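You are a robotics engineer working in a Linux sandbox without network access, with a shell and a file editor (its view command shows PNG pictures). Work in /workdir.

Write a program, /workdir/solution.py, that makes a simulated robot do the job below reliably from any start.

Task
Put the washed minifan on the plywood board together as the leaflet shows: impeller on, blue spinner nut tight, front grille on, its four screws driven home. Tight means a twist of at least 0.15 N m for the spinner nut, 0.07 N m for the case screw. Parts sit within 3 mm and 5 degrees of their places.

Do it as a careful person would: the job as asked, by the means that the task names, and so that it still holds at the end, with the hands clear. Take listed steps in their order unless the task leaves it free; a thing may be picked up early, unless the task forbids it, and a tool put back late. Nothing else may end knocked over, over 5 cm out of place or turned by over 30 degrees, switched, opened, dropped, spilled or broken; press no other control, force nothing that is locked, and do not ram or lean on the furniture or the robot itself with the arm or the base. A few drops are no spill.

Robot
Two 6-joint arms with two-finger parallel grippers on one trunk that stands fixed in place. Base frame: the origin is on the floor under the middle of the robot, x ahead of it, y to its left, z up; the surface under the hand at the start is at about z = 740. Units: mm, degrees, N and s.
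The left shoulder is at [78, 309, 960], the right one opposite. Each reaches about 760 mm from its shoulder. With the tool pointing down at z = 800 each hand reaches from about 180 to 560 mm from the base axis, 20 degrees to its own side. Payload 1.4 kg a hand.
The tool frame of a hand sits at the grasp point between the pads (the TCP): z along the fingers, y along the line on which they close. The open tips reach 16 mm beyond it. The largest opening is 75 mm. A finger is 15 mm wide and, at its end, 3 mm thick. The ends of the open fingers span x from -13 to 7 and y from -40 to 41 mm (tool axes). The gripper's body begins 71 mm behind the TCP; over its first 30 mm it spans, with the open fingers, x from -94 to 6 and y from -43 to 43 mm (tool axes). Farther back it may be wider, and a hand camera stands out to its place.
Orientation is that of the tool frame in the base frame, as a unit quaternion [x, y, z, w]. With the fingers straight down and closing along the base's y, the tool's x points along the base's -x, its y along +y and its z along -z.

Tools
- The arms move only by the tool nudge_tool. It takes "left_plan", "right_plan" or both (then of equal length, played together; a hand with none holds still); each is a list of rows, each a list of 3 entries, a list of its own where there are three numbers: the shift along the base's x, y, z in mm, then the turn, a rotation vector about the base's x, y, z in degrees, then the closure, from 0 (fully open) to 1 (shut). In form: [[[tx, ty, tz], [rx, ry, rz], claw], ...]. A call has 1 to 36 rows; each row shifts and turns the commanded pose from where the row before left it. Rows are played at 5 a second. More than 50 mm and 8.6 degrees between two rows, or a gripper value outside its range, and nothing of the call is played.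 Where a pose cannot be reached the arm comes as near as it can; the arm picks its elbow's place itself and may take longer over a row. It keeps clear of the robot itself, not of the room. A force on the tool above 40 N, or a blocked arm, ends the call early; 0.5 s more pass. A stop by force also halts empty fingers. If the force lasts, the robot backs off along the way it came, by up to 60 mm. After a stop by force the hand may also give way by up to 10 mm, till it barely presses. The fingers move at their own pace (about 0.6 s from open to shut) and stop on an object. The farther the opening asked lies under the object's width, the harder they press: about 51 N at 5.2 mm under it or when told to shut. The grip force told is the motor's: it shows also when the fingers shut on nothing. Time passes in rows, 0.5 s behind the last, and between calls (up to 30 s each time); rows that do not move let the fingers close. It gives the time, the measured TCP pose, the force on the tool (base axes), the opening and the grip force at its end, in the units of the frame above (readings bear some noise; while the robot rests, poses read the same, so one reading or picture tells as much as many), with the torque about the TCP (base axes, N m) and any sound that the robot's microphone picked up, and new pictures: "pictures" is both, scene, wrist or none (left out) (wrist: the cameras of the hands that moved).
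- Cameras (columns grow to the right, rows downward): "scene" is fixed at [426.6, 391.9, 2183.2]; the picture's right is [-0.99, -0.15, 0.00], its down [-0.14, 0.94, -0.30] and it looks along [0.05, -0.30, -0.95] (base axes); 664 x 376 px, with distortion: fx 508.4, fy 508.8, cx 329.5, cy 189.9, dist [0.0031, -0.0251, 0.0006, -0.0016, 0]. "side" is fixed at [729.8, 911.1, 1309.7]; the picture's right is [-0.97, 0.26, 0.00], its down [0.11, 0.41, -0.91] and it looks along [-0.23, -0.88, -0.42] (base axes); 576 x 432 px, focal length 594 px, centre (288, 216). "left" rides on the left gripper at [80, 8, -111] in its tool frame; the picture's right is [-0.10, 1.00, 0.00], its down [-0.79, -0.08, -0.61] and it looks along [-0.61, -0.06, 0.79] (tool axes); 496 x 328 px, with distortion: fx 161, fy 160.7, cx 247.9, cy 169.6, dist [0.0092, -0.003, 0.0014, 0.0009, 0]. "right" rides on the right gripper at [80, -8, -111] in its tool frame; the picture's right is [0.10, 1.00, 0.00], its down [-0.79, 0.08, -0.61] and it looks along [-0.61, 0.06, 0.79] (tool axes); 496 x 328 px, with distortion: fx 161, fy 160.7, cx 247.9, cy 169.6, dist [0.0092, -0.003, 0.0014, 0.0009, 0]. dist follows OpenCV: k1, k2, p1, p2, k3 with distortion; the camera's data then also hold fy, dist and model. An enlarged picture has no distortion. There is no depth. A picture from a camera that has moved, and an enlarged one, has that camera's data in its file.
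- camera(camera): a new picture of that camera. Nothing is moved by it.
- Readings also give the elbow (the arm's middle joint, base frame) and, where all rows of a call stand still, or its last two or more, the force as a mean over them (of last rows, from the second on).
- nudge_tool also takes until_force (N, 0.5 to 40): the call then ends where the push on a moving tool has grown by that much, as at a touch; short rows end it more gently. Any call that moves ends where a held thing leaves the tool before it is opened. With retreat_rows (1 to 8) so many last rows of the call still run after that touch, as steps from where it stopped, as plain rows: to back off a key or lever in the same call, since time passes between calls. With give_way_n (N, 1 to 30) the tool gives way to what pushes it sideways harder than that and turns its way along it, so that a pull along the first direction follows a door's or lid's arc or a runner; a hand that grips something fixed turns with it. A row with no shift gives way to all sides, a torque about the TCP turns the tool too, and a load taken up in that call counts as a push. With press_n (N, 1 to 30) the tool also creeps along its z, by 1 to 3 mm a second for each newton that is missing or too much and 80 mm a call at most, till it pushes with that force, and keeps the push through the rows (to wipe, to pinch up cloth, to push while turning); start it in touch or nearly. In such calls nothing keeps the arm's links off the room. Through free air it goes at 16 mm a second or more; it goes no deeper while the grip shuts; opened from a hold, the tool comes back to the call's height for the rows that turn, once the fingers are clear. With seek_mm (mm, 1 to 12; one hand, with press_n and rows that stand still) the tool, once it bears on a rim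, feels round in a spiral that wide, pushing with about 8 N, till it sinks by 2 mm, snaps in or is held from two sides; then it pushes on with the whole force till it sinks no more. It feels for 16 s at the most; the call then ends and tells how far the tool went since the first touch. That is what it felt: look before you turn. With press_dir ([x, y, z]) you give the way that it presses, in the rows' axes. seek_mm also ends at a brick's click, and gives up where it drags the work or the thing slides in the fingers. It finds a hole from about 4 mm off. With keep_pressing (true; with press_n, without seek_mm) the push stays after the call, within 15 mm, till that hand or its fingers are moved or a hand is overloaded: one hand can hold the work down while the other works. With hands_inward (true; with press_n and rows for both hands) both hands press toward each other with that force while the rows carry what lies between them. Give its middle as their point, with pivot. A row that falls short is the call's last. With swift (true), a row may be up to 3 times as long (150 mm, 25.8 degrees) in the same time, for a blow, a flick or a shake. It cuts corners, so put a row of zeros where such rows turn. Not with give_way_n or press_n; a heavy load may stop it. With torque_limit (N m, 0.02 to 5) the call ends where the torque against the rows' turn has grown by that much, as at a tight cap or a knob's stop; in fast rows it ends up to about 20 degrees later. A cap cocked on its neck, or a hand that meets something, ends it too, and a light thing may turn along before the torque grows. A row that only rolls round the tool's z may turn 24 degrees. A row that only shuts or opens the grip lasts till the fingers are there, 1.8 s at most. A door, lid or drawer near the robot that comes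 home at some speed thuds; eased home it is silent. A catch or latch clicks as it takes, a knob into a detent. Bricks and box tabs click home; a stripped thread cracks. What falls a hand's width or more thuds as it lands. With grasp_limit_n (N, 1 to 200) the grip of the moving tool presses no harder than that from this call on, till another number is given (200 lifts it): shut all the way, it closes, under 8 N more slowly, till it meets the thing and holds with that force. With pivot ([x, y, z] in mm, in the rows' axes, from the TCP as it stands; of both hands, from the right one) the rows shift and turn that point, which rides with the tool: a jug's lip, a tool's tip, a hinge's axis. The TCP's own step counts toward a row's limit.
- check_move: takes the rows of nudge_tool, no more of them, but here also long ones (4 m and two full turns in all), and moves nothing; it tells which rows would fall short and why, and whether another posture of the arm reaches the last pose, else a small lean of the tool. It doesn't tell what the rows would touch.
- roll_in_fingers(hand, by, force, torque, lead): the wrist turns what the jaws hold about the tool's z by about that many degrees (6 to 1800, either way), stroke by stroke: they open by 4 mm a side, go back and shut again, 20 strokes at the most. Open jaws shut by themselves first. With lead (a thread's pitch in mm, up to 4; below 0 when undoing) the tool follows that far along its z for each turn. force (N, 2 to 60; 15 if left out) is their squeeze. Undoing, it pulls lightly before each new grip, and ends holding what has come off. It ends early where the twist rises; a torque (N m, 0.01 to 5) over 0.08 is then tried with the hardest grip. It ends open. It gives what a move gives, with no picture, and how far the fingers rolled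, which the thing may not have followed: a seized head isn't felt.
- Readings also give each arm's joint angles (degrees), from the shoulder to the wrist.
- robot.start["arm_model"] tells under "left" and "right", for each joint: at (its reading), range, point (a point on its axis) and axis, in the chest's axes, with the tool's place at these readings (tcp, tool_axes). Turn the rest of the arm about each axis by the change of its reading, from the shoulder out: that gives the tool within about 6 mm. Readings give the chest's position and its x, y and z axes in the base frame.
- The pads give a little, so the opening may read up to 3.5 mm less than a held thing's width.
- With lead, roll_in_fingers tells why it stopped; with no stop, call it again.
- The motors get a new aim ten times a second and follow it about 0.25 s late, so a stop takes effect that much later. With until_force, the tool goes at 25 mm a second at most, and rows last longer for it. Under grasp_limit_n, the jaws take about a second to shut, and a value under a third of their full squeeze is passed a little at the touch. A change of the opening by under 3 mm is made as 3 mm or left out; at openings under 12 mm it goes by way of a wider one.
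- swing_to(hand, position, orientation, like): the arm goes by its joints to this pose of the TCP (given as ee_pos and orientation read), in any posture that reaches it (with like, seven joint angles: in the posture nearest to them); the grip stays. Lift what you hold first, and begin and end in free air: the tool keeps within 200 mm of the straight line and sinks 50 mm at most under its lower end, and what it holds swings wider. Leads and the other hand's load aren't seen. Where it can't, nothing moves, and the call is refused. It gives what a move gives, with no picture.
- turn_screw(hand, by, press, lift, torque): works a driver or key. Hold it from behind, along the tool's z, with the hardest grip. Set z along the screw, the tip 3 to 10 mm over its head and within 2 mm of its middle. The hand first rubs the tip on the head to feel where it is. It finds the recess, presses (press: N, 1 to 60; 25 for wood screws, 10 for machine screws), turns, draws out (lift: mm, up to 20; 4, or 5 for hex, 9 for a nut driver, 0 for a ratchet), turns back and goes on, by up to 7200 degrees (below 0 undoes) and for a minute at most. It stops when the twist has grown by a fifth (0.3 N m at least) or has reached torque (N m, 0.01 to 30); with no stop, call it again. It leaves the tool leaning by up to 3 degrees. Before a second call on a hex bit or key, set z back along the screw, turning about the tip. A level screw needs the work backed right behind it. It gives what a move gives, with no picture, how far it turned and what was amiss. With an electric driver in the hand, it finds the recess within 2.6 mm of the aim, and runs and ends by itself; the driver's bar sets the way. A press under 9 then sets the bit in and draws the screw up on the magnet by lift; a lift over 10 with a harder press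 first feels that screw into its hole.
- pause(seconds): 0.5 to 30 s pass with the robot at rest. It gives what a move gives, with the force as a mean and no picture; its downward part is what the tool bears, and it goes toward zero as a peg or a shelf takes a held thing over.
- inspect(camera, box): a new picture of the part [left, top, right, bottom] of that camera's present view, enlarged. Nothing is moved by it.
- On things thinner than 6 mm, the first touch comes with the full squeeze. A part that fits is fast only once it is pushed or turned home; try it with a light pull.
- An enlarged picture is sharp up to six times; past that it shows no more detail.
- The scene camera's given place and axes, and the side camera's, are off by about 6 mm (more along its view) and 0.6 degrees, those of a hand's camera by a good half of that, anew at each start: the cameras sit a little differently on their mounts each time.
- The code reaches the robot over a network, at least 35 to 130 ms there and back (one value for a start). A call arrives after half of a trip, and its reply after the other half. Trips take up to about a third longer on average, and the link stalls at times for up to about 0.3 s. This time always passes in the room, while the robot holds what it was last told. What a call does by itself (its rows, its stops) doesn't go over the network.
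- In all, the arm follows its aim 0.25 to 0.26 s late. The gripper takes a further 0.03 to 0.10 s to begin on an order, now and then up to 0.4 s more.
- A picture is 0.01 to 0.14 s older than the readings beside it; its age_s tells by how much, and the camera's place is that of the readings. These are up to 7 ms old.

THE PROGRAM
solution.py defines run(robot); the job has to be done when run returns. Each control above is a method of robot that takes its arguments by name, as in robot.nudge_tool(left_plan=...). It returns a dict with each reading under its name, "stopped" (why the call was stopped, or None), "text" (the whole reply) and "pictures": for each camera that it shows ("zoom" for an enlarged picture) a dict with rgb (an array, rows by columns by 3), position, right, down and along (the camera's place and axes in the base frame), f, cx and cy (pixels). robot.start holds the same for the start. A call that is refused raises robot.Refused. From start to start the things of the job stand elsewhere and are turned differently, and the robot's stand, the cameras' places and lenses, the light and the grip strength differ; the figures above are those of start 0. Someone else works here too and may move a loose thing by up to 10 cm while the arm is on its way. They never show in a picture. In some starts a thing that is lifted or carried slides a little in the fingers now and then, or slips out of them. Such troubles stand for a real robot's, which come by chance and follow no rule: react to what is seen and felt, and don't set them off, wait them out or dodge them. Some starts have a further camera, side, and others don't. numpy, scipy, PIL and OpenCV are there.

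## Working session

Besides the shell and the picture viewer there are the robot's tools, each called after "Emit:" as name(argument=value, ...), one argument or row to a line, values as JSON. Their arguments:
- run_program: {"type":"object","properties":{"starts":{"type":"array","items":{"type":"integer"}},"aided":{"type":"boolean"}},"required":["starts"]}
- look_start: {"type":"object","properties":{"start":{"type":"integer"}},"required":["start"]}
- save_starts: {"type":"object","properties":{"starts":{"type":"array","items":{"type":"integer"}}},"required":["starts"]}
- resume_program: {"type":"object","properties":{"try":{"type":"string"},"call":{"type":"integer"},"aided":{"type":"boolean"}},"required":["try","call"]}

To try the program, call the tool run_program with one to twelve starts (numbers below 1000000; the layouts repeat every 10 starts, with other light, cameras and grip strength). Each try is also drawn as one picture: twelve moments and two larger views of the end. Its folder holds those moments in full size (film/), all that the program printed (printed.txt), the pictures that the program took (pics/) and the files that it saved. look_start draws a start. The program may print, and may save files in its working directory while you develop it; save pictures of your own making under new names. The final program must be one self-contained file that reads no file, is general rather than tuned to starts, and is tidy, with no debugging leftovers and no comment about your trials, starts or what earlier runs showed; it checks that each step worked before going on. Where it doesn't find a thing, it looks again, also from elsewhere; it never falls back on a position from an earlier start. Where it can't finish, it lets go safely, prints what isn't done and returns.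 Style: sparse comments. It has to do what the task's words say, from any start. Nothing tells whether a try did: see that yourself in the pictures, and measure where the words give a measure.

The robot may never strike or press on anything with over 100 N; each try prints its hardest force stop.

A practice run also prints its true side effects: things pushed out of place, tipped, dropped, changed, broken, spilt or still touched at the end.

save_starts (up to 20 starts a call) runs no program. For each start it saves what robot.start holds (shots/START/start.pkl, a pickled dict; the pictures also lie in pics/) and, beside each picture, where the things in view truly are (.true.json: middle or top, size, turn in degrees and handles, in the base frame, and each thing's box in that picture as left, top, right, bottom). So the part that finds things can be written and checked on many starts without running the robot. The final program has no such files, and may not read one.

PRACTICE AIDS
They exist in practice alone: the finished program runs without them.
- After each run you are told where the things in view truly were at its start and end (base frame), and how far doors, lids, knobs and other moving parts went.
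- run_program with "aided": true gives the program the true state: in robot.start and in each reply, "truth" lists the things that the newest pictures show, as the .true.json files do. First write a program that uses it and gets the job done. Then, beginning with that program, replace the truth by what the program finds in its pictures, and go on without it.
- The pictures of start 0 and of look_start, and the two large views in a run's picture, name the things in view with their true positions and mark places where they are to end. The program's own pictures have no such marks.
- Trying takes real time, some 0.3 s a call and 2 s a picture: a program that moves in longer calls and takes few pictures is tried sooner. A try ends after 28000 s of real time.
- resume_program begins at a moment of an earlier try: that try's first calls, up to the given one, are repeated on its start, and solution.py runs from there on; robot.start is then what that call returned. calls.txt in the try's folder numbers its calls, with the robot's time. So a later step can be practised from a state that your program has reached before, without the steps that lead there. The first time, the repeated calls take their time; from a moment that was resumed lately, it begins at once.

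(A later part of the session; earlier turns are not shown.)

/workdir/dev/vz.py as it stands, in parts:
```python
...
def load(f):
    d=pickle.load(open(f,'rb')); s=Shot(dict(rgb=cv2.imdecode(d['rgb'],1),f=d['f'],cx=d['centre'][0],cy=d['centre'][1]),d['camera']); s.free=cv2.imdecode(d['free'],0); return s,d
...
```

```bash
cd /workdir; cat src/e_board.py src/f_loose.py
```

```text
# ---------------------------------------------------------------- the board
# The fan stands at the edge of the arms' reach, so the board is drawn nearer for the work and pushed back after it.

DRIVER_LEAN, DRIVER_REACH, DRIVER_SWING = 70, 157.0, 50
PEG = HOLDERS[0]


def look_from(hand, point, *view):
    view = hand.viewpoint(point, *view)
    if view is not None:
        hand.travel(view, gap=OPEN)
    return view is not None


def sight(hand, tries=6, radius=140):
    """Looks at the fan on the board from where the hand is. Returns its pose as seen, or None."""
    shot = hand.shot(at(hand.board, -25 * Z), radius)
    if hand.load:
        shot.hide(at(hand.pose, hand.load.hull))
    fit = Fit(shot, hand.fan, hand.board, hand.doubt_of(hand.board), tries)
    if fit.score < 0.6 or fit.count < 100:
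        return None
    hand.learn(fit.pose, fit.information)
    return fit.pose


def inspect_fan(hand, *views):
    """Sights the fan from the given distances, leans and sides, and from others where that fails."""
    wanted, seen = max(len(views), 1), None
    for view in (*views, (270, 10, 0), (270, 30, 25), (270, 30, -25), (350, 20, 0)):
        if wanted and look_from(hand, hand.board[:3, 3], *view):
            found = sight(hand, 24, 160)
            if found is None:
                hand.expect_board(hand.board, 40, 10)
            else:
                seen, wanted = found, wanted - 1
    if seen is None:
        raise Failed("the fan is not to be seen")
    return seen


def search_cage(hand, shot):
    level = shift(z=hand.board[2, 3])
    middle = level @ pose(hand.base * (X + Y) + 550 * unit(hand.pose[:3, 2] * (X + Y)))
    ground, best = Ground(shot, middle, -30, 450, 450), None
    for point, share in ground.peaks(ground.yellow(), 90, 4):
        for yaw in (0, 30, 60) if share > 0.2 and (best is None or best.score < 0.72) else ():
            hand.expect_board(middle @ pose(point * (X + Y), rot(Z * yaw)), 25, 10)
            fit = Fit(shot, cage, hand.board, hand.doubt_of(hand.board), 15)
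            if fit.count > 150 and (best is None or fit.score > best.score):
                best = fit
    return best if best and best.score > 0.6 else None


def find_board(hand):
    """Finds the cage, and by the grille beside it which way the board lies."""
    ahead = hand.toward((600, 0, 0))
    for aside, out in ((0, 430), (30, 400), (-30, 400), (0, 300), (60, 350)):
        yaw = ahead + aside
        place = (hand.base + out * rot(Z * yaw)[:, 0]) * (X + Y) + (hand.board[2, 3] + 230) * Z
        hand.travel(pose(place, leaning(yaw, 35)), 200, gap=OPEN)
        shot = hand.shot()
        fit = search_cage(hand, shot)
        if fit is None:
            continue
        ground = Ground(shot, fit.pose, -70, 360, 360)
        ways = [a for a in (0, 90, 180, 270) if abs(wrap(heading(fit.pose[:3, 1]) + a)) < 85]
        shares = [ground.yellow()[np.linalg.norm((ground.points - rot(Z * a) @ (-255 * X))[..., :2], axis=2) < 90].mean()
                  for a in ways]
        if max(shares) > 0.25:
            seen = fit.pose @ spin(ways[np.argmax(shares)])
            hand.expect_board(pose(seen[:3, 3] * (X + Y) + hand.board[2, 3] * Z, rot(Z * heading(seen[:3, 0]))), 60, 10)
            hand.learn(seen, np.linalg.inv(spread(3, 1)))
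            return
    raise Failed("the board with the cage was not found")


def calibrate(hand):
    for point in ((40, -130, -87), (200, -20, -87), (-150, -100, -87)):
        place = at(hand.board, point)
        R = leaning(hand.toward(place), 15)
        hand.travel(hand.raised(pose(place - R @ (hand.mount[:3, 3] + 400 * rot(-Y * 32)[:, 2]), R), 120), gap=OPEN)
        if hand.find_camera():
            return inspect_fan(hand, (270, 30, -30), (270, 30, 30), (380, 45, 0))
    raise Failed(f"the {hand.side} camera does not show the fingers clearly")


def gripping(point, yaw, lean):
    """The pose with the fingers' lowest corners level with the point and their pads over it."""
    R = leaning(yaw, lean)
    return pose(point - min(6 - lean / 8, 4) * rot(Z * yaw)[:, 0] - R @ FINGER_CORNER, R)


def drawn(way):
    """How the board moves, in its own axes, when its peg is drawn this way."""
    turn = np.degrees(np.cross(PEG, way)[2] / (235 ** 2 + PEG[:2] @ PEG[:2]))
    return pose(PEG + way) @ spin(turn) @ pose(-PEG)


def working_room(left, right, way):
    """The degrees that the arms have to spare for the work once the board is drawn this way."""
    heads, knobs = (at(right.board @ drawn(way), points) for points in (HOLES + 30 * Z, [[-250, 0, -20], [0, 0, 60]]))
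    return min(*(right.room(pose(p + DRIVER_REACH * Z, leaning(right.toward(p) + swing, DRIVER_LEAN)), 24)
                 for p in heads for swing in (-DRIVER_SWING, DRIVER_SWING)),
               *(right.room(gripping(p + 30 * Z, right.toward(p), 42)) for p in heads),
               *(left.room(pose(p, leaning(left.toward(p), 42))) for p in knobs))


def grip_peg(hand, run):
    """Takes the board by one of its pegs, so that the arm can move it along the run."""
    middle = at(hand.board, HOLDERS.mean(0))
    find = lambda: Fit(hand.shot(middle, 70), holders, hand.board, hand.doubt_of(hand.board), 12)
    for aside in (0, 30, -30, 0):
        fit = find() if look_from(hand, middle, 230, 10, aside) else None
        if fit is None or fit.score < 0.6:
            continue
        start = at(fit.pose, PEG - 12 * Z)
        grips = (gripping(start, hand.toward(start + run / 2) + a, lean) for a in (0, 30, -30) for lean in (15, 0, 25, 35, 45, -15))
        grip = next((T for T in grips if hand.can(shift(z=40) @ T, T, pose(run + 15 * unit(run)) @ T, pose(run + 50 * Z) @ T)), None)
        if grip is None:
            break
        hand.travel(shift(z=40) @ grip, 0, gap=38)
        fit = find()
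        grip = pose((fit.score > 0.5) * (at(fit.pose, PEG - 12 * Z) - start)) @ grip
        hand.move(shift(z=30) @ grip, grip, pace=(8, 4), rest=1)
        hand.settle(grip, within=1.5)
        hand.move(gap=0, rest=1, grasp_limit_n=200)
        if 13 < hand.gap < 21:
            return
        hand.release(38)
    raise Failed("the board could not be taken by its peg")


def slide_board(hand, way):
    """Slides the board this way, in its own axes, and looks where it has got to."""
    run = hand.board[:3, :3] @ way * (X + Y)
    grip_peg(hand, run)
    before = hand.pose
    if not hand.move(pose(run) @ before, pace=(6, 3), rest=1):
        hand.move(pose(2 * (before[:3, 3] + run) - hand.pose[:3, 3], before[:3, :3]), pace=(4, 3), rest=1)
    moved = (hand.pose[:3, 3] - before[:3, 3]) @ hand.board[:3, :3] * (X + Y)
    hand.release(38)
    hand.expect_board(hand.board @ drawn(moved), 12, 4)
    inspect_fan(hand)


def draw_board(left, right):
    """Finds the board and draws it just as near as the work needs."""
    left.park()
    find_board(right)
    calibrate(right)
    right.homes["board"] = right.board
    ways = sorted((np.array([x, -y, 0.0]) for x in range(0, 181, 10) for y in range(0, 101, 10)), key=norm)[1:]
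    for longest in (220, 40):
        if working_room(left, right, 0 * Z) < -4:
            way = max((way for way in ways if norm(way) < longest), key=lambda way: min(working_room(left, right, way), 3))
            slide_board(right, way + 8 * unit(way))
    left.expect_board(right.board, 15, 3)


def return_board(hand):
    for _ in range(4):
        way = (at(inv(hand.board) @ hand.homes.get("board", hand.board), PEG) - PEG) * (X + Y)
        if norm(way) < 12:
            return
        slide_board(hand, way)
    raise Failed("the board does not go back to its place")


# ---------------------------------------------------------------- loose things

class Part:
    """A loose thing.

    Its outline, the ball round it, the height and width of its grip and its outermost points; the patch
    that it makes in a picture, the end of the board where it lies, how it rests there and the turns to try.
    sure is the score from which a fit is believed, pad the point of the tool that takes it when it lies.
    """

    def __init__(self, name, model, middle, radius, grip, width, hull,
                 patch=None, side=1, rest=np.eye(4), turns=(0,), sure=0.55, pad=None, opening=None):
        self.name, self.model, self.middle, self.radius, self.hull = name, model, middle * Z, radius, np.array(hull)
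        self.grip, self.width, self.opening = grip * Z, width, opening or width + 24
        self.patch, self.side, self.rest, self.turns, self.sure, self.pad = patch, side, rest, turns, sure, pad


def circle(radius):
    return [radius * rot(Z * a)[:, 0] for a in range(0, 360, 30)]


IMPELLER = Part("impeller", impeller, 22, 35, 18, 32, circle(70), (Ground.white, 8500, 10), sure=0.75)
NUT = Part("spinner nut", nut, 10, 25, 6.5, 27.5, [0 * Z], (Ground.blue, 800, 2), -1)
GRILLE = Part("grille", grille, 13, 140, 19, 42, circle(130), (Ground.yellow, 36000, 14), -1, shift(z=6.7), (0, 30, 60))
DRIVER = Part("screwdriver", screwdriver, 102, 120, DRIVER_REACH, 34, [0 * Z, 100 * Z, 205 * Z], (Ground.black, 2100, 4), 1,
              pose((-157, 0, 7), rot(Y * 87.5)), (0, 180), 0.6, (0, 0, 6))
STANDING_SCREW = Part("screw", screw_in_holder, -14, 18, -6, 9, [-SCREW * Z], opening=22)
SET_SCREW = Part("screw", head_on_ear, 0, 10, -5, 9, [-SCREW * Z], opening=16)
HELD_SCREW = Part("screw", screw, -9, 12, -3, 9, [-SCREW * Z], opening=13.5)
LYING_SCREW = Part("screw", screw, -9, 12, -2.3, 9, [-SCREW * Z], (Ground.pale, 110, 2), 1,
                   pose((7.5, 0, 5.1), rot(Y * 81.6)), (0, 180), 0.65, (2.5, 0, 12.5), 20)
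LOOKOUTS = (200, -20), (100, -130), (280, 60), (0, 100), (-150, -100), (-250, 60)


def look(hand, part, guess, doubt, tries=3):
    """The part's pose as the hand sees it near the guess, or None."""
    radius = part.radius + 2.5 * np.sqrt(doubt[0, 0])
    fit = Fit(hand.shot(at(guess, part.middle), radius), part.model, guess, doubt, tries)
    return fit.pose if fit.score > min(part.sure - 0.03, 0.6) and fit.count > 25 else None


def search(hand, part):
    """Looks over the board and the table for the part, then at it from close by."""
    mask, area, bridge = part.patch
    doubt = carried(spread(*2 * [min(part.radius / 2, 12)], 3, 0.6, 0.6, 10 if len(part.turns) > 1 else 0.1), part.rest)
    for x, y in LOOKOUTS:
        spot = at(hand.board, (part.side * x, y, -RIM_HEIGHT))
        if not look_from(hand, spot, 380, 5):
            continue
        shot = hand.shot(spot, 160) if area < 500 else hand.shot()
        ground = Ground(shot, hand.board, at(part.rest, part.middle)[2] - RIM_HEIGHT, 450, 280)
        ground.seen &= np.linalg.norm(ground.points[..., :2], axis=2) > 125
        for point, way in list(ground.blobs(mask(ground), area, bridge))[:3]:
            lower = BOARD * (abs(point[:2]) > BOARD_SIZE / 2).any()
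            point = shot.on_plane(shot.pixel(at(hand.board, point)), hand.board, point[2] - lower)
            if not look_from(hand, at(hand.board, point), 170 + part.radius, 5):
                continue
            close = hand.shot(at(hand.board, point), 1.2 * part.radius + 30)
            guesses = [hand.board @ shift(*point[:2], -RIM_HEIGHT - lower) @ spin(way + a) @ part.rest for a in part.turns]
            fit = max((Fit(close, part.model, guess, doubt, 6) for guess in guesses), key=lambda fit: fit.score)
            if fit.score > part.sure and fit.count > 40:
                return fit.pose
    raise Failed(f"the {part.name} was not found")


def least_lean(hand, points, swings=(0,)):
    """The most upright lean at which the hand reaches all the points at ease, also when swung round them."""
    reaches = lambda lean: all(hand.room(gripping(p, hand.toward(p) + a, lean), 24) > 4 for p in points for a in swings)
    return next((lean for lean in range(10, 48, 2) if reaches(lean)), 48)


def comes_down(hand, grip):
    return hand.clear(grip) and hand.can(shift(z=35) @ grip, grip)


def upright_grip(hand, part, seen, place, swings=(0,)):
    """A way to take the standing part, as a function of its pose, with which it can be stood at the place."""
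    point = at(seen, part.grip)
    lean = max(least_lean(hand, [point + 35 * Z]), least_lean(hand, [place + part.grip + z * Z for z in (0, 30)], swings))
    for aside in sorted(range(-90, 91, 15), key=abs):
        yaw = hand.toward(point) + aside
        if comes_down(hand, gripping(point, yaw, lean)):
            return lambda T: gripping(at(T, part.grip), yaw, lean)
    return None


def holds(hand, part):
    return abs(hand.gap + 1.5 - part.width) < 3.5


def take(hand, part, seen, grip, force=35):
    """Takes the part up from about where it was seen. True if it is then the hand's load."""
    hand.travel(shift(z=35) @ grip(seen), gap=part.opening)
    seen = look(hand, part, seen, carried(spread(5, 5, 2.5, 0.5, 0.5, 1), part.rest))
    if seen is None:
        return False
    hand.move(shift(z=20) @ grip(seen), grip(seen), pace=(7, 4), rest=1)
    for _ in range(2):
        hand.settle(grip(seen), within=0.8)
        before, closer = grip(seen), look(hand, part, seen, carried(spread(1.5, 0.4), part.rest))
        seen = seen if closer is None else closer
        if norm(offset(before, grip(seen))[:3]) < 1.5:
            break
    held, source = inv(hand.pose) @ seen, inv(hand.board) @ seen
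    held[1, 3] -= at(held, part.grip)[1]
    hand.move(gap=0, rest=1, grasp_limit_n=force)
    if holds(hand, part):
        hand.homes.setdefault(part.name, source)
        if not hand.move(shift(z=25) @ hand.pose, pace=(5, 4)) and holds(hand, part):
            hand.load = Load(hand, part, held, source)
            return True
    hand.move(gap=part.opening, rest=1)
    return False


class Load:
    """A part in a hand, to be brought upright over a spot of the fan. Heights are those of its origin over that spot."""

    def __init__(self, hand, part, held, source, spot=0 * Z):
        self.hand, self.part, self.held, self.source = hand, part, held, source
        self.spot, self.frame, self.yaw = spot, hand.board, hand.toward(at(hand.board, spot))

    @property
    def hull(self):
        return at(self.held, self.part.hull)

    def goal(self, z, swing=0, aside=0 * Z):
        T = self.frame @ pose(self.spot + aside + z * Z)
        now = heading(np.cross((T @ inv(self.held))[:3, 1], Z))
        turn = self.yaw + swing - now
        return T @ spin(turn - wrap(turn, 90) if self.part is GRILLE else turn) @ inv(self.held)

    def place(self):
        return at(inv(self.frame) @ self.hand.pose, self.held[:3, 3]) - self.spot

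    def swing(self):
        return wrap(heading(np.cross(self.hand.pose[:3, 1], Z)) - self.yaw)

    def in_hand(self):
        """Looks how the part sits in the fingers. False if it is not there."""
        for doubt, tries in ((spread(1, 1.5), 3), (spread(5, 5), 18)) if holds(self.hand, self.part) else ():
            seen = look(self.hand, self.part, self.hand.pose @ self.held, carried(doubt, pose(-self.part.grip)), tries)
            if seen is not None:
                self.held = inv(self.hand.pose) @ seen
                return True
        return False

    def set_on(self, hover, above, passed, seat, swing=0):
        """Lowers the part toward its seat till it has passed a height, anew where it catches. False if it does not."""
        hand, ahead = self.hand, rot(Z * (self.yaw + swing)) @ X @ self.frame[:3, :3]
        hand.travel(self.goal(hover, swing), -RIM_HEIGHT)
        swing = self.swing()
        for step in (0, 0, -1.5, 1.5, -3, 3):
            if not self.in_hand():
                break
            seen = sight(hand)
            self.frame = hand.board if seen is None else seen
            hand.settle(self.goal(above, swing, step * ahead), self.held[:3, 3])
            hand.move(self.goal(seat - 4, swing, step * ahead), pace=(2, 2), rest=1)
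            if self.place()[2] > seat + 0.5:
                hand.move(*(self.goal(seat - 4, swing, step * ahead + p) for p in circle(2.5) + [0 * Z]), rest=1)
            if self.place()[2] < passed:
                return holds(hand, self.part)
            hand.move(self.goal(hover, swing), pace=(5, 4))
        return False

    def draw_tight(self, turn, twist):
        """Turns on in small steps till the wrist feels the twist. False if the stroke ends before that."""
        last = 0
        for swing in np.arange(self.swing() - 1, -DRIVER_SWING, -5):
            turn(swing, rest=2)
            if last + self.hand.twist > 2 * twist:
                return True
            last = self.hand.twist
        return False

    def let_go(self):
        self.hand.release(self.part.opening)

    def lay(self, place=None):
        """Lays the part down at a pose on the board, or where it was taken."""
        hand, place = self.hand, self.source if place is None else place
        goal = lambda z: hand.board @ shift(z=z) @ place @ inv(self.held)
        if hand.gap > 2 and not hand.travel(goal(25), -RIM_HEIGHT):
            self.in_hand()
            hand.settle(goal(12), within=1)
            hand.move(goal(-3), pace=(3, 2), rest=1)
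        self.let_go()


def lying_grip(part, turn, lean):
    """A grip on a lying part, as a function of its pose. With turn 180 its tip is on the camera's side."""
    return lambda T: pose(at(T, part.grip), leaning(heading(-T[:3, 2]) + turn, lean)) @ pose(np.negative(part.pad))


def free_places(hand, part, grip, near):
    """Poses in which the part lies free on the board and the grip reaches it, the least turned first."""
    places = [shift(x, y, -RIM_HEIGHT) @ spin(a) @ pose(-at(part.rest, part.middle) * X) @ part.rest
              for x in range(170, 300 if part is DRIVER else 240, 30) for y in (0, 30, 60) for a in range(0, 360, 15)]
    for place in sorted(places, key=lambda T: between(T[:3, 2], near[:3, 2]) + 0.2 * norm(T[:2, 3] - near[:2, 3])):
        p = at(place, np.linspace(part.hull[0], part.hull[-1], 12))[:, :2]
        free = (abs(p) < BOARD_SIZE / 2 - 20).all() and np.hypot(*p.T).min() > 145
        if free and np.linalg.norm(p[:, None] - HOLDERS[:, :2], axis=2).min() > 55:
            T = grip(hand.board @ place)
            if min(hand.room(T), hand.room(shift(z=35) @ T)) > 14 and comes_down(hand, T):
                yield place


def move_lying(hand, part, seen, places):
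    """Moves a lying part to the first of the places to which a grip leads."""
    grips = [lying_grip(part, turn, lean) for lean in (0, 20, 35, -20) for turn in (0, 180)]
    grips = [grip for grip in grips if comes_down(hand, grip(seen))]
    for place in places if grips else ():
        for grip in (grip for grip in grips if comes_down(hand, grip(hand.board @ place))):
            if take(hand, part, seen, grip):
                hand.load.lay(place)
            return
    raise Failed(f"the {part.name} lies out of reach")


def take_lying(hand, part, grip, force=35):
    """Takes a lying part by this grip, after laying it handier if need be."""
    for _ in range(6):
        seen = search(hand, part)
        if hand.room(grip(seen)) < 5 or not comes_down(hand, grip(seen)):
            move_lying(hand, part, seen, free_places(hand, part, grip, inv(hand.board) @ seen))
        elif take(hand, part, seen, grip, force):
            return
    raise Failed(f"the {part.name} could not be picked up")
```

```bash
cd /workdir; cat src/g_fan.py src/h_screws.py
```

```text
# ---------------------------------------------------------------- impeller, nut and grille

IMPELLER_SEAT, NUT_START, NUT_SEAT, NUT_PITCH, NUT_TWIST = -41, -5.5, -11, 1.0, 0.3


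def pick(hand, part, swings=(0,), seen=None):
    """Takes the part from where it was seen or is found, so that it can be put on the fan."""
    for _ in range(4):
        seen = search(hand, part) if seen is None else seen
        grip = upright_grip(hand, part, seen, hand.board[:3, 3], swings)
        if grip is None:
            raise Failed(f"the {part.name} lies out of reach")
        if take(hand, part, seen, grip):
            return hand.load
        seen = None
    raise Failed(f"the {part.name} could not be picked up")


def on_shaft(hand, part, seat):
    """The part's pose on the shaft, or None, and whether it is down on its seat."""
    for aside in (0, 30, -30):
        seated = inspect_fan(hand, (230, 25, aside)) @ shift(z=seat)
        seen = look(hand, part, seated, spread(0.4, 0.4, 6, 0.5, 0.5, 0.1), 6)
        if seen is not None and norm(offset(seated, seen)[:3]) < 4:
            return seen, True
    return seen, False


def put_impeller(hand):
    seen = None
    for _ in range(4):
        load, seen = pick(hand, IMPELLER, seen=seen), None
        if not load.set_on(25, 4, -6, -8):
            load.lay()
            continue
        hand.move(load.goal(IMPELLER_SEAT - 5), pace=(3, 2), rest=1)
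        load.let_go()
        seen, seated = on_shaft(hand, IMPELLER, IMPELLER_SEAT)
        if seated:
            return hand.park()
    raise Failed("the impeller does not go onto its shaft")


def arc(step, start, end, pose_at):
    return [pose_at(a) for a in np.linspace(start, end, int(np.ceil(abs(end - start) / step)) + 1)[1:]]


def run_nut_down(load):
    """Turns the nut on by quarter turns. True once it is tight."""
    hand, top = load.hand, min(load.place()[2], NUT_START + 1)
    for stroke in range(45):
        z = top - min(stroke * NUT_PITCH / 4, NUT_START - NUT_SEAT + 1)
        turn = lambda end, **how: hand.move(*arc(7.6, load.swing(), end, lambda a: load.goal(z - 3, a)), **how)
        if (turn(-45, torque_limit=0.15) or hand.twist > 0.15) and load.draw_tight(turn, NUT_TWIST):
            return True
        hand.move(load.goal(z - 0.5, load.swing()), gap=38, rest=1)
        hand.move(*arc(15, load.swing(), 45, lambda a: load.goal(z - 0.5, a)), pace=(50, 20), swift=True)
        hand.catch_up(0.4)
        hand.move(load.goal(z - 0.5, 45), gap=0, rest=1, grasp_limit_n=45)
        if not holds(hand, NUT):
            break
    return False


def put_nut(hand):
    calibrate(hand)
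    for _ in range(4):
        load = pick(hand, NUT, (-45, 45))
        if not load.set_on(12, 4, -3.5, NUT_START, 45):
            load.lay()
            continue
        hand.load = None
        try:
            tight = run_nut_down(load)
        finally:
            load.let_go()
        seen, seated = on_shaft(hand, NUT, NUT_SEAT)
        if tight and seated:
            return
        if seen is not None:
            raise Failed("the spinner nut does not come tight on the impeller")
    raise Failed("the spinner nut does not go onto the shaft")


def on_cage(hand):
    """The grille's pose on the cage, or None, and whether it sits there with its ears over the bosses."""
    for aside in (0, 30, -30):
        seen = look(hand, GRILLE, hand.board, spread(4, 2), 18) if look_from(hand, hand.board[:3, 3], 270, 25, aside) else None
        if seen is not None and (abs(offset(hand.board, seen)) < (4, 4, 3.5, 1.5, 1.5, 1.5)).all():
            return seen, True
    return seen, False


def put_grille(hand, other):
    seen = None
    for _ in range(4):
        load, seen = pick(hand, GRILLE, seen=seen), None
        if not load.set_on(32, 10, 3, 0):
            load.lay(hand.homes[GRILLE.name])
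            inspect_fan(hand)
            continue
        load.let_go()
        seen, seated = on_cage(hand)
        if seated:
            hand.fan = other.fan = grille
            return hand.park()
    raise Failed("the grille does not sit on the cage")


# ---------------------------------------------------------------- the screws

HEAD_LOOSE, HEAD_HOME = 14.3, 10.0


def farthest_first(hand, points):
    return sorted(map(tuple, points), key=lambda p: -norm(at(hand.board, p) - hand.base))


def take_standing(hand, part, top, hole):
    seen = hand.board @ pose(top)
    grip = upright_grip(hand, part, seen, at(hand.board, hole + SCREW * Z))
    return grip is not None and take(hand, part, seen, grip)


def fetch_screw(hand, full, hole):
    """Takes a screw from one of the full holders, or else one that has fallen."""
    for holder in 2 * full:
        if take_standing(hand, STANDING_SCREW, holder + STANDING * Z, hole):
            return full.remove(holder)
    full.clear()
    take_lying(hand, LYING_SCREW, lying_grip(LYING_SCREW, 180, -18))


def stand_screw(hand, hole):
    """Stands the held screw in the hole. A hand that lies flat for that comes from outside the grille."""
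    load = hand.load = Load(hand, HELD_SCREW, hand.load.held, hand.load.source, hole + SCREW * Z)
    inward = wrap(heading(hand.board[:3, :3] @ -hole) - load.yaw)
    swing = np.clip(inward, -45, 45) if between(load.held[:3, 2], -Z) > 55 else 0
    if hand.clear(load.goal(-8, swing)) and load.set_on(20, 9, 0.5, HEAD_LOOSE - SCREW, swing):
        load.let_go()
        return True
    load.lay()
    return False


def crossing(rays, points):
    """The point nearest to the lines through the points along the rays."""
    across = [np.eye(3) - np.outer(ray, ray) for ray in rays]
    return np.linalg.solve(sum(across), sum(P @ p for P, p in zip(across, points)))


def find_heads(hand):
    """For each hole, where a head stands at it in the fan's frame, as seen from three sides, or None."""
    lines = {tuple(hole): [] for hole in HOLES}
    for aside in (-40, 0, 40):
        fan = inspect_fan(hand, (310, 25 if aside else 5, aside))
        for hole, found in lines.items():
            seen = look(hand, SET_SCREW, fan @ pose(hole + HEAD_LOOSE * Z), spread(2.5, 2.5, 2, 0.5, 0.5, 0.1), 6)
            if seen is not None:
                top, eye = at(inv(fan), [seen[:3, 3], at(hand.pose, hand.mount[:3, 3])])
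                found.append((unit(top - eye), top))
    tops = {hole: crossing(*zip(*found)) if len(found) > 1 else None for hole, found in lines.items()}
    return {hole: top if top is not None and top[2] > HEAD_HOME else None for hole, top in tops.items()}


def put_screw(hand, full, hole, astray):
    """Puts a screw in the hole: the one that stands astray beside it, if there is one."""
    for _ in range(5):
        if astray is None:
            fetch_screw(hand, full, hole)
        elif not take_standing(hand, SET_SCREW, astray, hole):
            return
        source = hand.load.source[:3, 3]
        if stand_screw(hand, hole) or astray is not None:
            return
        full += [holder for holder in map(tuple, HOLDERS) if norm(source - holder) < 20]
    raise Failed("a screw does not go into its hole")


def put_screws(hand):
    inspect_fan(hand)
    full, wrong = farthest_first(hand, HOLDERS), dict.fromkeys(map(tuple, HOLES))
    for play in (2.0, 2.3, 2.6, 3.0):
        for hole in farthest_first(hand, wrong):
            put_screw(hand, full, np.array(hole), wrong[hole])
        wrong = {hole: top for hole, top in find_heads(hand).items() if top is None or norm((top - hole)[:2]) > play}
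        if not wrong:
            return
    raise Failed("not all screws stand in their holes")
```

```bash
cd /workdir; cat src/i_drive.py src/j_run.py; echo ------; cat dev/hooks.py dev/mk.sh dev/rs.sh dev/lg.py dev/vz.py; ls shots runs
```

```text
# ---------------------------------------------------------------- driving
# The wrist cannot stand over the long driver, so the hand holds it from the side and swings round the screw.

HOVER, SCREW_PITCH, PUSH, SCREW_TWIST = 4.5, 0.7, 10, 0.22
FRONT_VIEWS = (400, 30, 30), (400, 30, 22), (400, 30, 38), (400, 30, 12)
SIDE_VIEWS = (420, 30, -40, 45), (440, 30, -30, 45), (420, 30, -50, 40)
DRIVING_GRIP = lying_grip(DRIVER, 180, DRIVER_LEAN - 90)


class Drive(Load):
    """The screwdriver at work on one screw, under the eye of the other hand. Heights are the tip's over the head."""

    def __init__(self, hand, eye, hole):
        super().__init__(hand, DRIVER, hand.load.held, hand.load.source, hole + HEAD_LOOSE * Z)
        self.eye, self.hole, self.seen, self.drift, self.engaged = eye, hole, eye.board, np.zeros(3), False

    def tip(self):
        return inv(self.frame) @ self.hand.pose @ self.held

    def sight_tip(self):
        """From where the eye is: its ray, the screw's head and the driver's pose, in the board's frame."""
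        shot = self.eye.shot(at(self.seen, self.hole + 60 * Z), 60)
        for wider in (1, 3):
            doubt = carried(wider ** 2 * spread(4, 4, 3, 2, 2, 0.1), shift(z=-DRIVER_REACH))
            tip = Fit(shot, driver_tip, self.seen @ self.tip(), doubt, 18 * wider)
            if tip.score > 0.55:
                break
        shot.hide(at(tip.pose, [p + z * Z for p in circle(3.5) for z in (2, 40)]))
        top = Fit(shot, head_on_ear, self.seen @ pose(self.spot), spread(1.5, 1.5, 2, 0.5, 0.5, 0.1), 6)
        if min(top.score, tip.score) < 0.5:
            return None
        top, tip, camera = (inv(self.seen) @ T for T in (top.pose, tip.pose, shot.camera))
        return unit(tip[:3, 3] - camera[:3, 3]), top[:3, 3], tip

    def sight_from(self, views):
        for view in views:
            if holds(self.hand, DRIVER) and look_from(self.eye, at(self.eye.board, self.hole + 40 * Z), *view):
                seen = sight(self.eye)
                self.seen = self.eye.board if seen is None else seen
                found = self.sight_tip()
                if found:
                    return found
        raise Failed("the screwdriver's tip is not to be seen over the screw")

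    def regrip(self, way, tilt=np.eye(3)):
        """Takes it that the tip lies this way from the head, and that the driver is tilted so much further."""
        self.held = inv(self.hand.pose) @ self.frame @ pose(self.spot + way, tilt @ self.tip()[:3, :3])

    def aim(self):
        """Measures from two sides how the driver stands over the screw. Returns how high the head is."""
        rays, tops, tips = zip(self.sight_from(FRONT_VIEWS), self.sight_from(SIDE_VIEWS))
        axis = unit(np.cross(*(np.cross(ray, T[:3, 2]) for ray, T in zip(rays, tips))))
        self.regrip(crossing(rays, [T[:3, 3] - top for T, top in zip(tips, tops)]),
                    rot(np.degrees(np.cross(self.tip()[:3, 2], axis * np.sign(axis[2])))))
        return crossing(rays, tops)[2]

    def descent(self):
        return [self.goal(HOVER + z, 45) for z in (5, 2, 0.5, 0)]

    def hover(self):
        """Brings the tip over the recess: the arm tells its height, and one picture the rest."""
        for _ in range(5):
            ray, top, tip = self.sight_tip() or self.sight_from(SIDE_VIEWS)
            surprise = tip[:3, 3] - top - self.place()
            self.regrip(self.place() + 0.7 * (surprise - ray * surprise[2] / ray[2]))
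            self.hand.catch_up(0.6)
            if norm(self.place()[:2]) < 1.4:
                return
            self.hand.move(self.goal(HOVER + 5, 45), *self.descent())

    def pressed(self, T, share=1.0):
        return self.hand.pushing(T, self.held[:3, 3], -share * PUSH * Z)

    def land(self):
        """Sets the tip into the recess and presses on it. Returns how high it then stands."""
        self.hover()
        self.hand.move(self.goal(2, 45), self.goal(0, 45), *(self.pressed(self.goal(-3 * k, 45), k) for k in (0.1, 0.4, 1)))
        return self.place()[2]

    def turn(self, end, **how):
        """Swings the hand round the screw. drift learns how the tip seems to wander in a quarter turn."""
        start, place = self.swing(), self.place()
        turned = lambda a: rot(Z * (a - start)) @ place + self.drift * (start - a) / 90
        stopped = self.hand.move(*arc(7.6, start, end, lambda a: self.pressed(self.goal(0, a, turned(a)))), pace=(30, 8.5), **how)
        if start - self.swing() > 20 and not stopped:
            self.drift += np.clip(self.place() - turned(self.swing()), -2, 2) * 0.7
        return stopped

    def stroke(self):
        """A quarter turn, the first one in steps so that the cross drops in. True if the twist has begun to rise."""
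        ends, self.engaged = (-45,) if self.engaged else (15, -15, -45), True
        return any(self.turn(end, torque_limit=0.15) or self.hand.twist > 0.13 for end in ends)

    def lift(self, *onward):
        """Draws the tip out of the recess and swings back."""
        swing, place = self.swing(), self.place()
        self.hand.move(self.pressed(self.goal(0, swing, place), 0.4), self.goal(2, swing, place), self.goal(9, swing, place),
                       *arc(19, swing - 1, 45, lambda a: self.goal(12, a)), *onward, pace=(50, 20), swift=True)

    def strokes(self, count):
        """Turns the screw on for as long as the tip lands as deep as before. True once it is tight."""
        self.hand.catch_up(1)
        self.hand.move(self.goal(12, 45), *self.descent())
        level, tight = self.land(), False
        for left in reversed(range(count)):
            if self.stroke():
                tight = self.draw_tight(self.turn, SCREW_TWIST)
                break
            self.spot[2] = max(self.spot[2] - SCREW_PITCH / 4, HEAD_HOME)
            if left:
                self.lift(*self.descent())
                higher = self.land() - level
                if not -1.8 < higher < 1.3:
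                    break
                level += higher / 2
        self.lift()
        return tight

    def run_down(self):
        """Drives the screw home. The driver shifts in the fingers, so it is measured anew every few strokes."""
        self.hand.travel(self.goal(18, 45), -RIM_HEIGHT)
        self.aim()
        tight = 0
        for _ in range(14):
            tight = tight + 1 if self.strokes(7) else 0
            if self.aim() < HEAD_HOME + 1.4 * tight and tight:
                return
            if tight > 1:
                break
        raise Failed("a screw does not go home")


def drive_screw(hand, eye, hole):
    """Drives one screw, with a new grip on the screwdriver where the old one fails."""
    for last in (False, False, True):
        if not hand.load:
            take_lying(hand, DRIVER, DRIVING_GRIP, 200)
        hand.load = Drive(hand, eye, hole)
        try:
            hand.load.run_down()
            return eye.park()
        except Failed:
            if last:
                raise
            eye.park()
            hand.load.lay()


def drive_screws(hand, eye):
    for hole in HOLES[[2, 0, 3, 1]]:
        drive_screw(hand, eye, hole)


def return_driver(hand):
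    """Lays the screwdriver where it was first taken from."""
    home = hand.homes.get(DRIVER.name)
    for _ in range(4):
        if home is None:
            return
        seen = search(hand, DRIVER)
        miss = inv(hand.board @ home) @ seen
        if norm(at(miss, DRIVER.middle) - DRIVER.middle) < 18 and between(miss[:3, 2], Z) < 12:
            return
        move_lying(hand, DRIVER, seen, [home])
    raise Failed("the screwdriver is not back in its place")


# ---------------------------------------------------------------- the job

def empty(hand):
    if hand.load:
        hand.load.lay()


def run(robot):
    left, right = Hand(robot, "left"), Hand(robot, "right")
    work = [("board in reach", draw_board, left, right), ("impeller on", put_impeller, right),
            ("spinner nut tight", put_nut, left), ("grille on", put_grille, left, right),
            ("screws in", put_screws, right), ("screws driven home", drive_screws, right, left)]
    clearing = [("left hand empty", empty, left), ("left hand clear", left.park), ("right hand empty", empty, right),
                ("screwdriver back", return_driver, right), ("board back", return_board, right), ("right hand clear", right.park)]

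    def succeeds(name, step, *hands):
        try:
            step(*hands)
        except (Failed, robot.Refused) as trouble:
            print(f"Not done: {name} ({trouble}).")
            return False
        print(f"Done: {name}.")
        return True

    while work and succeeds(*work.pop(0)):
        pass
    for name, *_ in work:
        print(f"Not done: {name}.")
    for step in clearing:
        succeeds(*step)
------


# ======== development only
import pickle, time, sys
np.set_printoptions(precision=2, suppress=True, linewidth=190)
_log = None; _n = [0]; _t0 = time.time()
def log(*a):
    global _log
    _log = _log or open('log.txt', 'w')
    print(*a, file=_log, flush=True)
class Spy:
    def __init__(s, r): s.r = r; s.n = 0; s.last = r.start
    def __getattr__(s, k):
        f = getattr(s.r, k)
        if not callable(f) or k == 'Refused': return f
        def g(**kw):
            o = f(**kw); s.n += 1; s.last = o; return o
        return g
def truth(o):
    th = {}
    for t in o.get('truth', []): th.setdefault(t['name'], []).append(t)
    return th
_move = Hand.move
def _lmove(s, *a, **k):
    r = _move(s, *a, **k); o = s.reply; b = inv(s.board) @ s.pose
    log('#%d %s t%.1f %s at' % (s.robot.n, sys._getframe(1).f_code.co_name, o['time'], s.side[0]), b[:3, 3], 'err', s.reading[:3, 3] - s.aim[:3, 3], rotvec(s.reading @ inv(s.aim)),
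        'F', s.force, 'M', o[s.side + '_moment'], 'gap', s.gap, o[s.side + '_grasp_force'], r or '', note(o))
    return r
Hand.move = _lmove
_fit = Fit.__init__
def _lfit(s, shot, model, guess, doubt, tries=4):
    t = time.time(); _fit(s, shot, model, guess, doubt, tries); _n[0] += 1
    name = 'f%03d_%s' % (_n[0], model.__name__.strip('<>'))
    log('   ', name, 'score %.2f n %d' % (s.score, s.count), 'off', offset(guess, s.pose), '%.1fs' % (time.time() - t))
    pickle.dump(dict(rgb=cv2.imencode('.png', shot.rgb.astype(np.uint8))[1], free=cv2.imencode('.png', shot.free)[1], f=shot.f, centre=shot.centre, camera=shot.camera, guess=guess, doubt=doubt, tries=tries,
                     pose=s.pose, score=s.score, information=s.information, meta=getattr(shot, 'meta', None), model=model.__name__, pixel=Edges(shot, model, s.pose).pixel), open(name + '.pkl', 'wb'))
Fit.__init__ = _lfit
def keep(shot, name):
    pickle.dump(dict(rgb=cv2.imencode('.png', shot.rgb.astype(np.uint8))[1], free=cv2.imencode('.png', shot.free)[1], f=shot.f, centre=shot.centre, camera=shot.camera, meta=getattr(shot, 'meta', None)), open(name + '.pkl', 'wb'))
STIFF = []
_take = Hand.take
def _ltake(s, o):
    _take(s, o)
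    if hasattr(s, 'aim'):
        T = s.reading; J = slopes(lambda x: np.r_[forward(s.base, s.joints + x)[:3, 3] / 1000 * 57.296, rotvec(forward(s.base, s.joints + x) @ inv(T))], 6)
        STIFF.append(np.r_[inverse(s.base, s.aim) - s.joints, -J.T @ np.r_[s.force, o[s.side + '_moment']], s.joints]); np.save('stiff.npy', STIFF)
Hand.take = _ltake
def true_board(o):
    t = truth(o).get('fan board'); return t and (t[0]['centre'], t[0]['yaw'])
def note(o):
    return ' | '.join(l for l in o['text'].split('\n') if not l.startswith(('left_', 'right_', 'time:', 'chest', 'truth', 'left joints', 'right joints')) and l.strip())[:330]
import base64, zlib
def checkpoint(robot, name, hands, **more):
    st = {h.side: {k: v for k, v in h.__dict__.items() if k not in ('robot', 'reply', 'wide', 'claw_')} for h in hands}
    for h in hands: st[h.side]['wide'] = (h.wide.f, h.wide.centre, h.wide.free.shape)
    pickle.dump(dict(call=robot.n, hands=st, more=more), open('ck_%s.pkl' % name, 'wb')); log('CHECKPOINT', name, robot.n)
def restore(robot):
    d = pickle.loads(base64.b64decode(STATE)); hs = []; robot.n = d['call']
    for side in ('left', 'right'):
        h = Hand.__new__(Hand); h.__dict__.update(d['hands'][side]); h.robot = robot; f, c, sh = h.wide
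        h.wide = Shot(dict(rgb=np.zeros(sh + (3,)), f=f, cx=c[0], cy=c[1]), np.eye(4)); h.reply = robot.start; hs.append(h)
    return hs[0], hs[1], d['more']
def tell(robot, *names):
    for t in robot.last.get('truth', []):
        if t['name'] in names: log('      TRUE', t['name'], t['centre'], t['yaw'], t['tilt'], t['foot_top_z'])
def snap(hand, name, point, radius):
    s = hand.shot(point, radius); keep(s, name); return s
_shot = Hand.shot
def _lshot(s, *a, **k):
    r = _shot(s, *a, **k); o = s.robot.last; z = o['pictures']['zoom']
    r.meta = dict(side=s.side, base=s.base, joints=s.joints, bias=s.bias, mount=s.mount, board=s.board, gap=s.gap, aim=s.aim, q7=s.reply[s.side + '_joint angles'], nominal=Shot(z).camera, hand=s.pose)
    return r
Hand.shot = _lshot
#!/bin/bash
cd /workdir; cat src/*.py dev/hooks.py "$@" > solution.py; python3 -m py_compile solution.py
#!/bin/bash
# rs.sh runs/NNN_startK/ck_x.pkl dev/eN.py
cd /workdir; (cat src/*.py dev/hooks.py; python3 -c "
import base64,pickle,sys
b=open('$1','rb').read(); print('STATE =',repr(base64.b64encode(b).decode())); print('call',pickle.loads(b)['call'],file=sys.stderr)"; cat $2) > solution.py; python3 -m py_compile solution.py
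import sys,re
f=sys.argv[1]; f=f if f.endswith('.txt') else f'/workdir/runs/{f}/log.txt'
a=int(sys.argv[2]) if len(sys.argv)>2 else 0; b=int(sys.argv[3]) if len(sys.argv)>3 else 10**9
skip=sys.argv[4].split(',') if len(sys.argv)>4 else []
n=a if a==0 else -1
for l in open(f):
    m=re.match(r'#(\d+) (\S+)',l)
    if m: n=int(m[1])
    if a<=n<=b and not (m and (m[2] in skip or '#' in skip) and 'stopped' not in l and 'reach' not in l and 'sound' not in l):
        l=re.sub(r'\[ +','[',re.sub(r' +',' ',l.rstrip())); l=re.sub(r'(\d\.\d)\d+',r'\1',l) if m else l
        print(l[:260])
import sys,json,pickle,glob,os,time
sys.path.insert(0,'/workdir/dev')
from mont import mont
for f in sorted(glob.glob('/workdir/src/*.py')): exec(compile(open(f).read(),f,'exec'))
np.set_printoptions(precision=2,suppress=True,linewidth=170)
def overlay(shot,items,s=1.5,gamma=1):
    im=np.ascontiguousarray((255*(shot.rgb[...,::-1]/255)**gamma).astype(np.uint8)); im[shot.free==0]//=2
    im=cv2.resize(im,None,fx=s,fy=s,interpolation=cv2.INTER_CUBIC)
    for (model,T),col in zip(items,[(255,0,255),(255,255,0),(0,0,255)]):
        for u,v in (Edges(shot,model,T).pixel+.5)*s-.5: cv2.circle(im,(int(u*16),int(v*16)),14,col,-1,cv2.LINE_AA,4)
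    return im
def marks(shot,model,T,s=3,gamma=1,crop=None,tone=None):
    im=np.ascontiguousarray((255*(shot.rgb[...,::-1]/255)**gamma).astype(np.uint8))
    if tone: im=cv2.cvtColor(cv2.normalize(shot.tone(tone),None,0,255,cv2.NORM_MINMAX).astype(np.uint8),cv2.COLOR_GRAY2BGR)
    im[shot.free==0]//=2
    im=cv2.resize(im,None,fx=s,fy=s,interpolation=cv2.INTER_CUBIC); e=Edges(shot,model,T)
    if len(e.points)<1: return im
    a,f,g=e.nearest(shot,2)
    for (u,v),k,w in zip((e.pixel+.5)*s-.5,f,a): cv2.circle(im,(int(u*16),int(v*16)),20,(0,0,255) if not k else (0,200,0) if abs(w)<.8 else (255,0,255),-1,cv2.LINE_AA,4)
    if crop is not None:
        lo=np.maximum((e.pixel.min(0)-crop)*s,0).astype(int); hi=((e.pixel.max(0)+crop)*s).astype(int); im=im[lo[1]:hi[1],lo[0]:hi[0]]
    return np.ascontiguousarray(im)
def diagnose(items,model,reach=2.5):
    """items: (shot,T). per call site in the model: share found, median offset px and mm"""
    import inspect, collections
    acc=collections.defaultdict(list)
    for shot,T in items:
        o=Outline(at(inv(T),shot.camera[:3,3])); sites=[]; add=o.add
        def spy(*a,**k):
            f=sys._getframe(1)
            while 'b_vision' in f.f_code.co_filename: f=f.f_back
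            sites.append((f.f_code.co_filename,f.f_lineno)); add(*a,**k)
        o.add=spy; model(o)
        for site,part in zip(sites,o.parts):
            if len(part[0])==0: continue
            e=Edges(shot,lambda q:q.parts.append(part),T)
            if len(e.points)==0: continue
            a,f,g=e.nearest(shot,reach); d=shot.local(at(T,e.points))[:,2]/shot.f
            acc[site]+=list(zip(a,f,g,a*d))
    import linecache
    for site,v in sorted(acc.items()):
        v=np.array(v); k=v[:,1]>0
        if k.any(): print('%4d found %.2f px %5.2f mm %5.2f mad %.2f con %.2f |'%(len(v),k.mean(),np.median(v[k,0]),np.median(v[k,3]),np.median(abs(v[k,0]-np.median(v[k,0]))),np.median(v[k,2])),linecache.getline(*site).strip()[:80])
def load(f):
    d=pickle.load(open(f,'rb')); s=Shot(dict(rgb=cv2.imdecode(d['rgb'],1),f=d['f'],cx=d['centre'][0],cy=d['centre'][1]),d['camera']); s.free=cv2.imdecode(d['free'],0); return s,d
def picture(f,s=1,gamma=.8,dots=True):
    shot,d=load(f); im=np.ascontiguousarray((255*(shot.rgb[...,::-1]/255)**gamma).astype(np.uint8))
    im=cv2.resize(im,None,fx=s,fy=s,interpolation=cv2.INTER_CUBIC if s>=1 else cv2.INTER_AREA)
    if dots:
        for u,v in (d.get('pixel',np.zeros((0,2)))+.5)*s-.5: cv2.circle(im,(int(u*16),int(v*16)),12,(255,0,255),-1,cv2.LINE_AA,4)
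    cv2.putText(im,f.split('start')[-1][:-4]+' %.2f'%d.get('score',0),(4,14),0,.45,(255,255,0),1,cv2.LINE_AA)
    return im
runs:
002_start4
002_start7
003_start0
004_start0
005_start0
006_start2
007_start0
007_start13
007_start4
007_start7
008_start0
008_start13
008_start2
008_start3
008_start4
008_start7
009_start0
009_start2
009_start3
009_start4
010_start7
011_start13
011_start2
012_start2
013_start2
014_start0
014_start2
014_start4
014_start9
015_start2
015_start4
016_start2
016_start4
017_start0
017_start2
017_start3
017_start4
018_start2
019_start2
020_start0
020_start2
020_start3
020_start4
020_start7
020_start9
021_start2
022_start2
023_start2
024_start2
025_start0
025_start1
025_start2
025_start3
025_start4
025_start5
025_start6
025_start7
025_start8
025_start9
026_start1
027_start1
028_start1
029_start1
030_start1
031_start1

shots:
0
1
10
11
12
13
14
15
16
17
18
19
2
3
4
5
6
7
8
9
```

```bash
cd /workdir; cat src/*.py > /tmp/all.py; python3 -m py_compile /tmp/all.py && wc /tmp/all.py; python3 -m pyflakes /tmp/all.py; ls shots/0 shots/0/pics; python3 - <<'E'
import json,pickle
d=json.load(open('/workdir/shots/0/pics/'+[f for f in __import__('os').listdir('/workdir/shots/0/pics') if 'scene.true' in f][0]))
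print(json.dumps(d)[:3500])
s=pickle.load(open('/workdir/shots/0/start.pkl','rb')); print([k for k in s]); print({k:(v if k!='rgb' else v.shape) for k,v in s['pictures']['left'].items()})
E
cat dev/e24.py dev/e19.py; ls runs/025_start1 | head -20; tail -5 runs/031_start1/log.txt
```

```text
 1544  9263 70233 /tmp/all.py
shots/0:
pics
start.pkl

shots/0/pics:
000_left.json
000_left.png
000_left.true.json
000_right.json
000_right.png
000_right.true.json
000_scene.json
000_scene.png
000_scene.true.json
000_side.json
000_side.png
000_side.true.json
{"time_s": 0.0, "things": [{"name": "fan impeller", "centre": [490.0, -245.0, 769.0], "size": [135.0, 135.0, 30.0], "yaw": -139.0, "tilt": 0, "foot_top_z": [754.0, 784.0], "box": [320, 119, 360, 157]}, {"name": "front grille", "centre": [790.0, 112.0, 773.0], "size": [203.0, 203.0, 39.0], "yaw": -139.0, "tilt": 0, "foot_top_z": [754.0, 793.0], "box": [172, 192, 263, 282]}, {"name": "spinner nut", "centre": [606.0, 134.0, 763.0], "size": [28.0, 27.0, 19.0], "yaw": -139.0, "tilt": 0, "foot_top_z": [754.0, 773.0], "box": [274, 249, 285, 259]}, {"name": "case screw", "centre": [386.0, -70.0, 773.0], "size": [9.0, 9.0, 19.0], "yaw": -139.0, "tilt": 0, "foot_top_z": [764.0, 782.0]}, {"name": "case screw", "centre": [384.0, -138.0, 773.0], "size": [9.0, 9.0, 19.0], "yaw": -139.0, "tilt": 0, "foot_top_z": [764.0, 782.0]}, {"name": "case screw", "centre": [352.0, -100.0, 773.0], "size": [9.0, 9.0, 19.0], "yaw": -139.0, "tilt": 0, "foot_top_z": [764.0, 782.0]}, {"name": "cross screwdriver", "centre": [353.0, -263.0, 769.0], "size": [204.0, 34.0, 31.0], "yaw": -49.0, "tilt": 0, "foot_top_z": [754.0, 785.0], "handles": [[317.0, -220.0, 769.0]], "box": [366, 114, 408, 167]}, {"name": "motor cage", "centre": [606.0, -58.0, 797.0], "size": [184.0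, 201.0, 87.0], "yaw": -139.0, "tilt": 0, "foot_top_z": [754.0, 841.0], "box": [250, 146, 333, 227]}, {"name": "fan board", "centre": [600.0, -51.0, 780.0], "size": [740.0, 330.0, 81.0], "yaw": -139.0, "tilt": 0, "foot_top_z": [740.0, 821.0], "box": [155, 99, 427, 310]}, {"name": "perfume box", "centre": [140.0, -479.0, 758.0], "size": [85.0, 36.0, 36.0], "yaw": -142.0, "tilt": 0, "foot_top_z": [740.0, 776.0], "box": [446, 74, 475, 100]}, {"name": "hair oil box", "centre": [196.0, -543.0, 757.0], "size": [90.0, 34.0, 34.0], "yaw": -137.0, "tilt": 0, "foot_top_z": [740.0, 774.0], "box": [431, 72, 449, 81]}]}
['stopped', 'text', 'time', 'left_ee_pos', 'left_orientation', 'left_ft_force', 'left_moment', 'left_finger_gap', 'left_grasp_force', 'left_joint angles', 'left_elbow', 'right_ee_pos', 'right_orientation', 'right_ft_force', 'right_moment', 'right_finger_gap', 'right_grasp_force', 'right_joint angles', 'right_elbow', 'chest position', 'chest axes', 'pictures', 'arm_model']
{'position': array([ 200.3,  438.5, 1112.7]), 'right': array([0.0953, 0.9954, 0.0078]), 'down': array([ 0.788 , -0.0802,  0.6104]), 'along': array([ 0.6082, -0.052 , -0.7921]), 'f': 161.0, 'cx': 247.9, 'cy': 169.6, 'fy': 160.7, 'dist': array([ 0.0092, -0.003 ,  0.0014,  0.0009,  0.    ]), 'model': 'radial', 'age_s': 0.044, 'rgb': (328, 496, 3)}
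def screw_truth(robot,p,cam=True):
    if cam: robot.camera(camera='left')
    th=truth(robot.last); ts=[t for t in th.get('case screw',[]) if norm((np.array(t['centre'])-p)[:2])<25]
    return [(t['centre'],t['yaw'],t['tilt']) for t in ts],[(t['centre'],t['tilt']) for t in th.get('cross screwdriver',[])]
def work(robot,d,limit):
    h=d.hand; P=at(h.board,d.hole); n=0; snug=False
    for rnd in range(7):
        log('TOP',d.aim(),d.place(),screw_truth(robot,P,False)); level=None
        h.move(*(d.goal(HOVER+z,45) for z in (7,5,2,.5,0)))
        for stroke in range(7):
            _st=d.sight_tip
            def st():
                r=_st(); log('   truth',screw_truth(robot,P,False)); return r
            d.sight_tip=st; z=d.land(); del d.sight_tip
            log('STROKE',n,d.place(),'level',level,'M',h.moment,h.force[2])
            if level is not None and not -1.8<z-level<1.3: d.lift(); break
            level=z if level is None else (level+z)/2
            for end in () if snug else (-45,) if n else (15,-15,-45):
                if d.turn(end,torque_limit=.12) or h.twist>.11: snug=True; break
            if snug:
                top=0
                for a in np.arange(d.swing()-1,-50,-3):
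                    d.turn(a,rest=2); top=max(top,h.twist)
                    if top>.1: log('     ',screw_truth(robot,P))
                    if h.twist>limit or top>.15 and h.twist<top-.12: d.lift(); log('DONE',d.aim(),screw_truth(robot,P,False)); return
                snug=top>.1
            n+=1; d.spot=d.spot-PITCH/4*Z; d.lift()
            if n>30: return
def run(robot):
    robot=Spy(robot); L,R,more=restore(robot); h=R; held=more['held']
    for hole,limit in ((HOLES[2],.9),):
        d=Drive(R,held,hole,L)
        h.travel(d.goal(16,45),-RIM_HEIGHT); work(robot,d,limit); held=d.held
def run(robot):
    robot=Spy(robot); L,R,home=prepare(robot)
    put_impeller(R); tell(robot,'fan impeller'); R.park(); checkpoint(robot,'imp',(L,R),home=home)
    put_nut(L); log('nut sits',sits(L,NUT,NUT_SEAT)); tell(robot,'fan impeller','spinner nut'); checkpoint(robot,'nut',(L,R),home=home)
    put_grille(L); b=L.board; log('grille',offset(b,inspect_fan(L,grille))); tell(robot,'front grille','motor cage'); L.park(); checkpoint(robot,'grille',(L,R),home=home)
    h=R; inspect_fan(h,grille); full=[0,1,2,3]
    for hole in sorted(HOLES,key=lambda p:-norm(at(h.board,p)-h.base)):
        try: log('HOLE',hole); put_screw(h,full,hole); snap(h,'in_%d'%len(full),at(h.board,hole+12*Z),20); tell(robot,'case screw','front grille')
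        except Failed as e: log('FAILED',e)
    checkpoint(robot,'screws',(L,R),home=home)
    load=take_driver(h); log('held',load.held[:3,3],load.held[:3,2]); load.in_hand(); tell(robot,'cross screwdriver')
    checkpoint(robot,'driver',(L,R),home=home,held=load.held)
calls.txt
ck_driver.pkl
ck_grille.pkl
ck_imp.pkl
ck_nut.pkl
ck_ready.pkl
ck_screws.pkl
f001_cage.pkl
f002_cage.pkl
f003_cage.pkl
f004_cage.pkl
f005_cage.pkl
f006_cage.pkl
f007_open_fingers.pkl
f008_cage.pkl
f009_cage.pkl
f010_cage.pkl
f011_holders.pkl
f012_holders.pkl
f013_cage.pkl
#620 travel t914.0 l at [-107.48 -200.46  279.31] err [-0.31  1.47 -0.4 ] [ 0.05 -0.08  0.47] F [ 3.4 -1.3  2.9] M [0.01, 0.02, 0.02] gap 65.8 0.1  
    f108_grille score 0.80 n 363 off [-0.48 -0.29  0.21  0.14  0.18 -0.44] 0.1s
    f109_driver_tip score 0.70 n 84 off [-4.42 -1.52 -0.13 -0.13  0.97 -0.  ] 0.2s
    f110_head_on_ear score 0.63 n 80 off [-0.28  1.51  1.27  0.03 -0.04  0.  ] 0.1s
DONE [-0.8   0.74 12.04] ([([410.0, -38.0, 842.0], 114.0, 0)], [([408.0, -42.0, 955.0], 85)])
python3.13: No module named pyflakes
```

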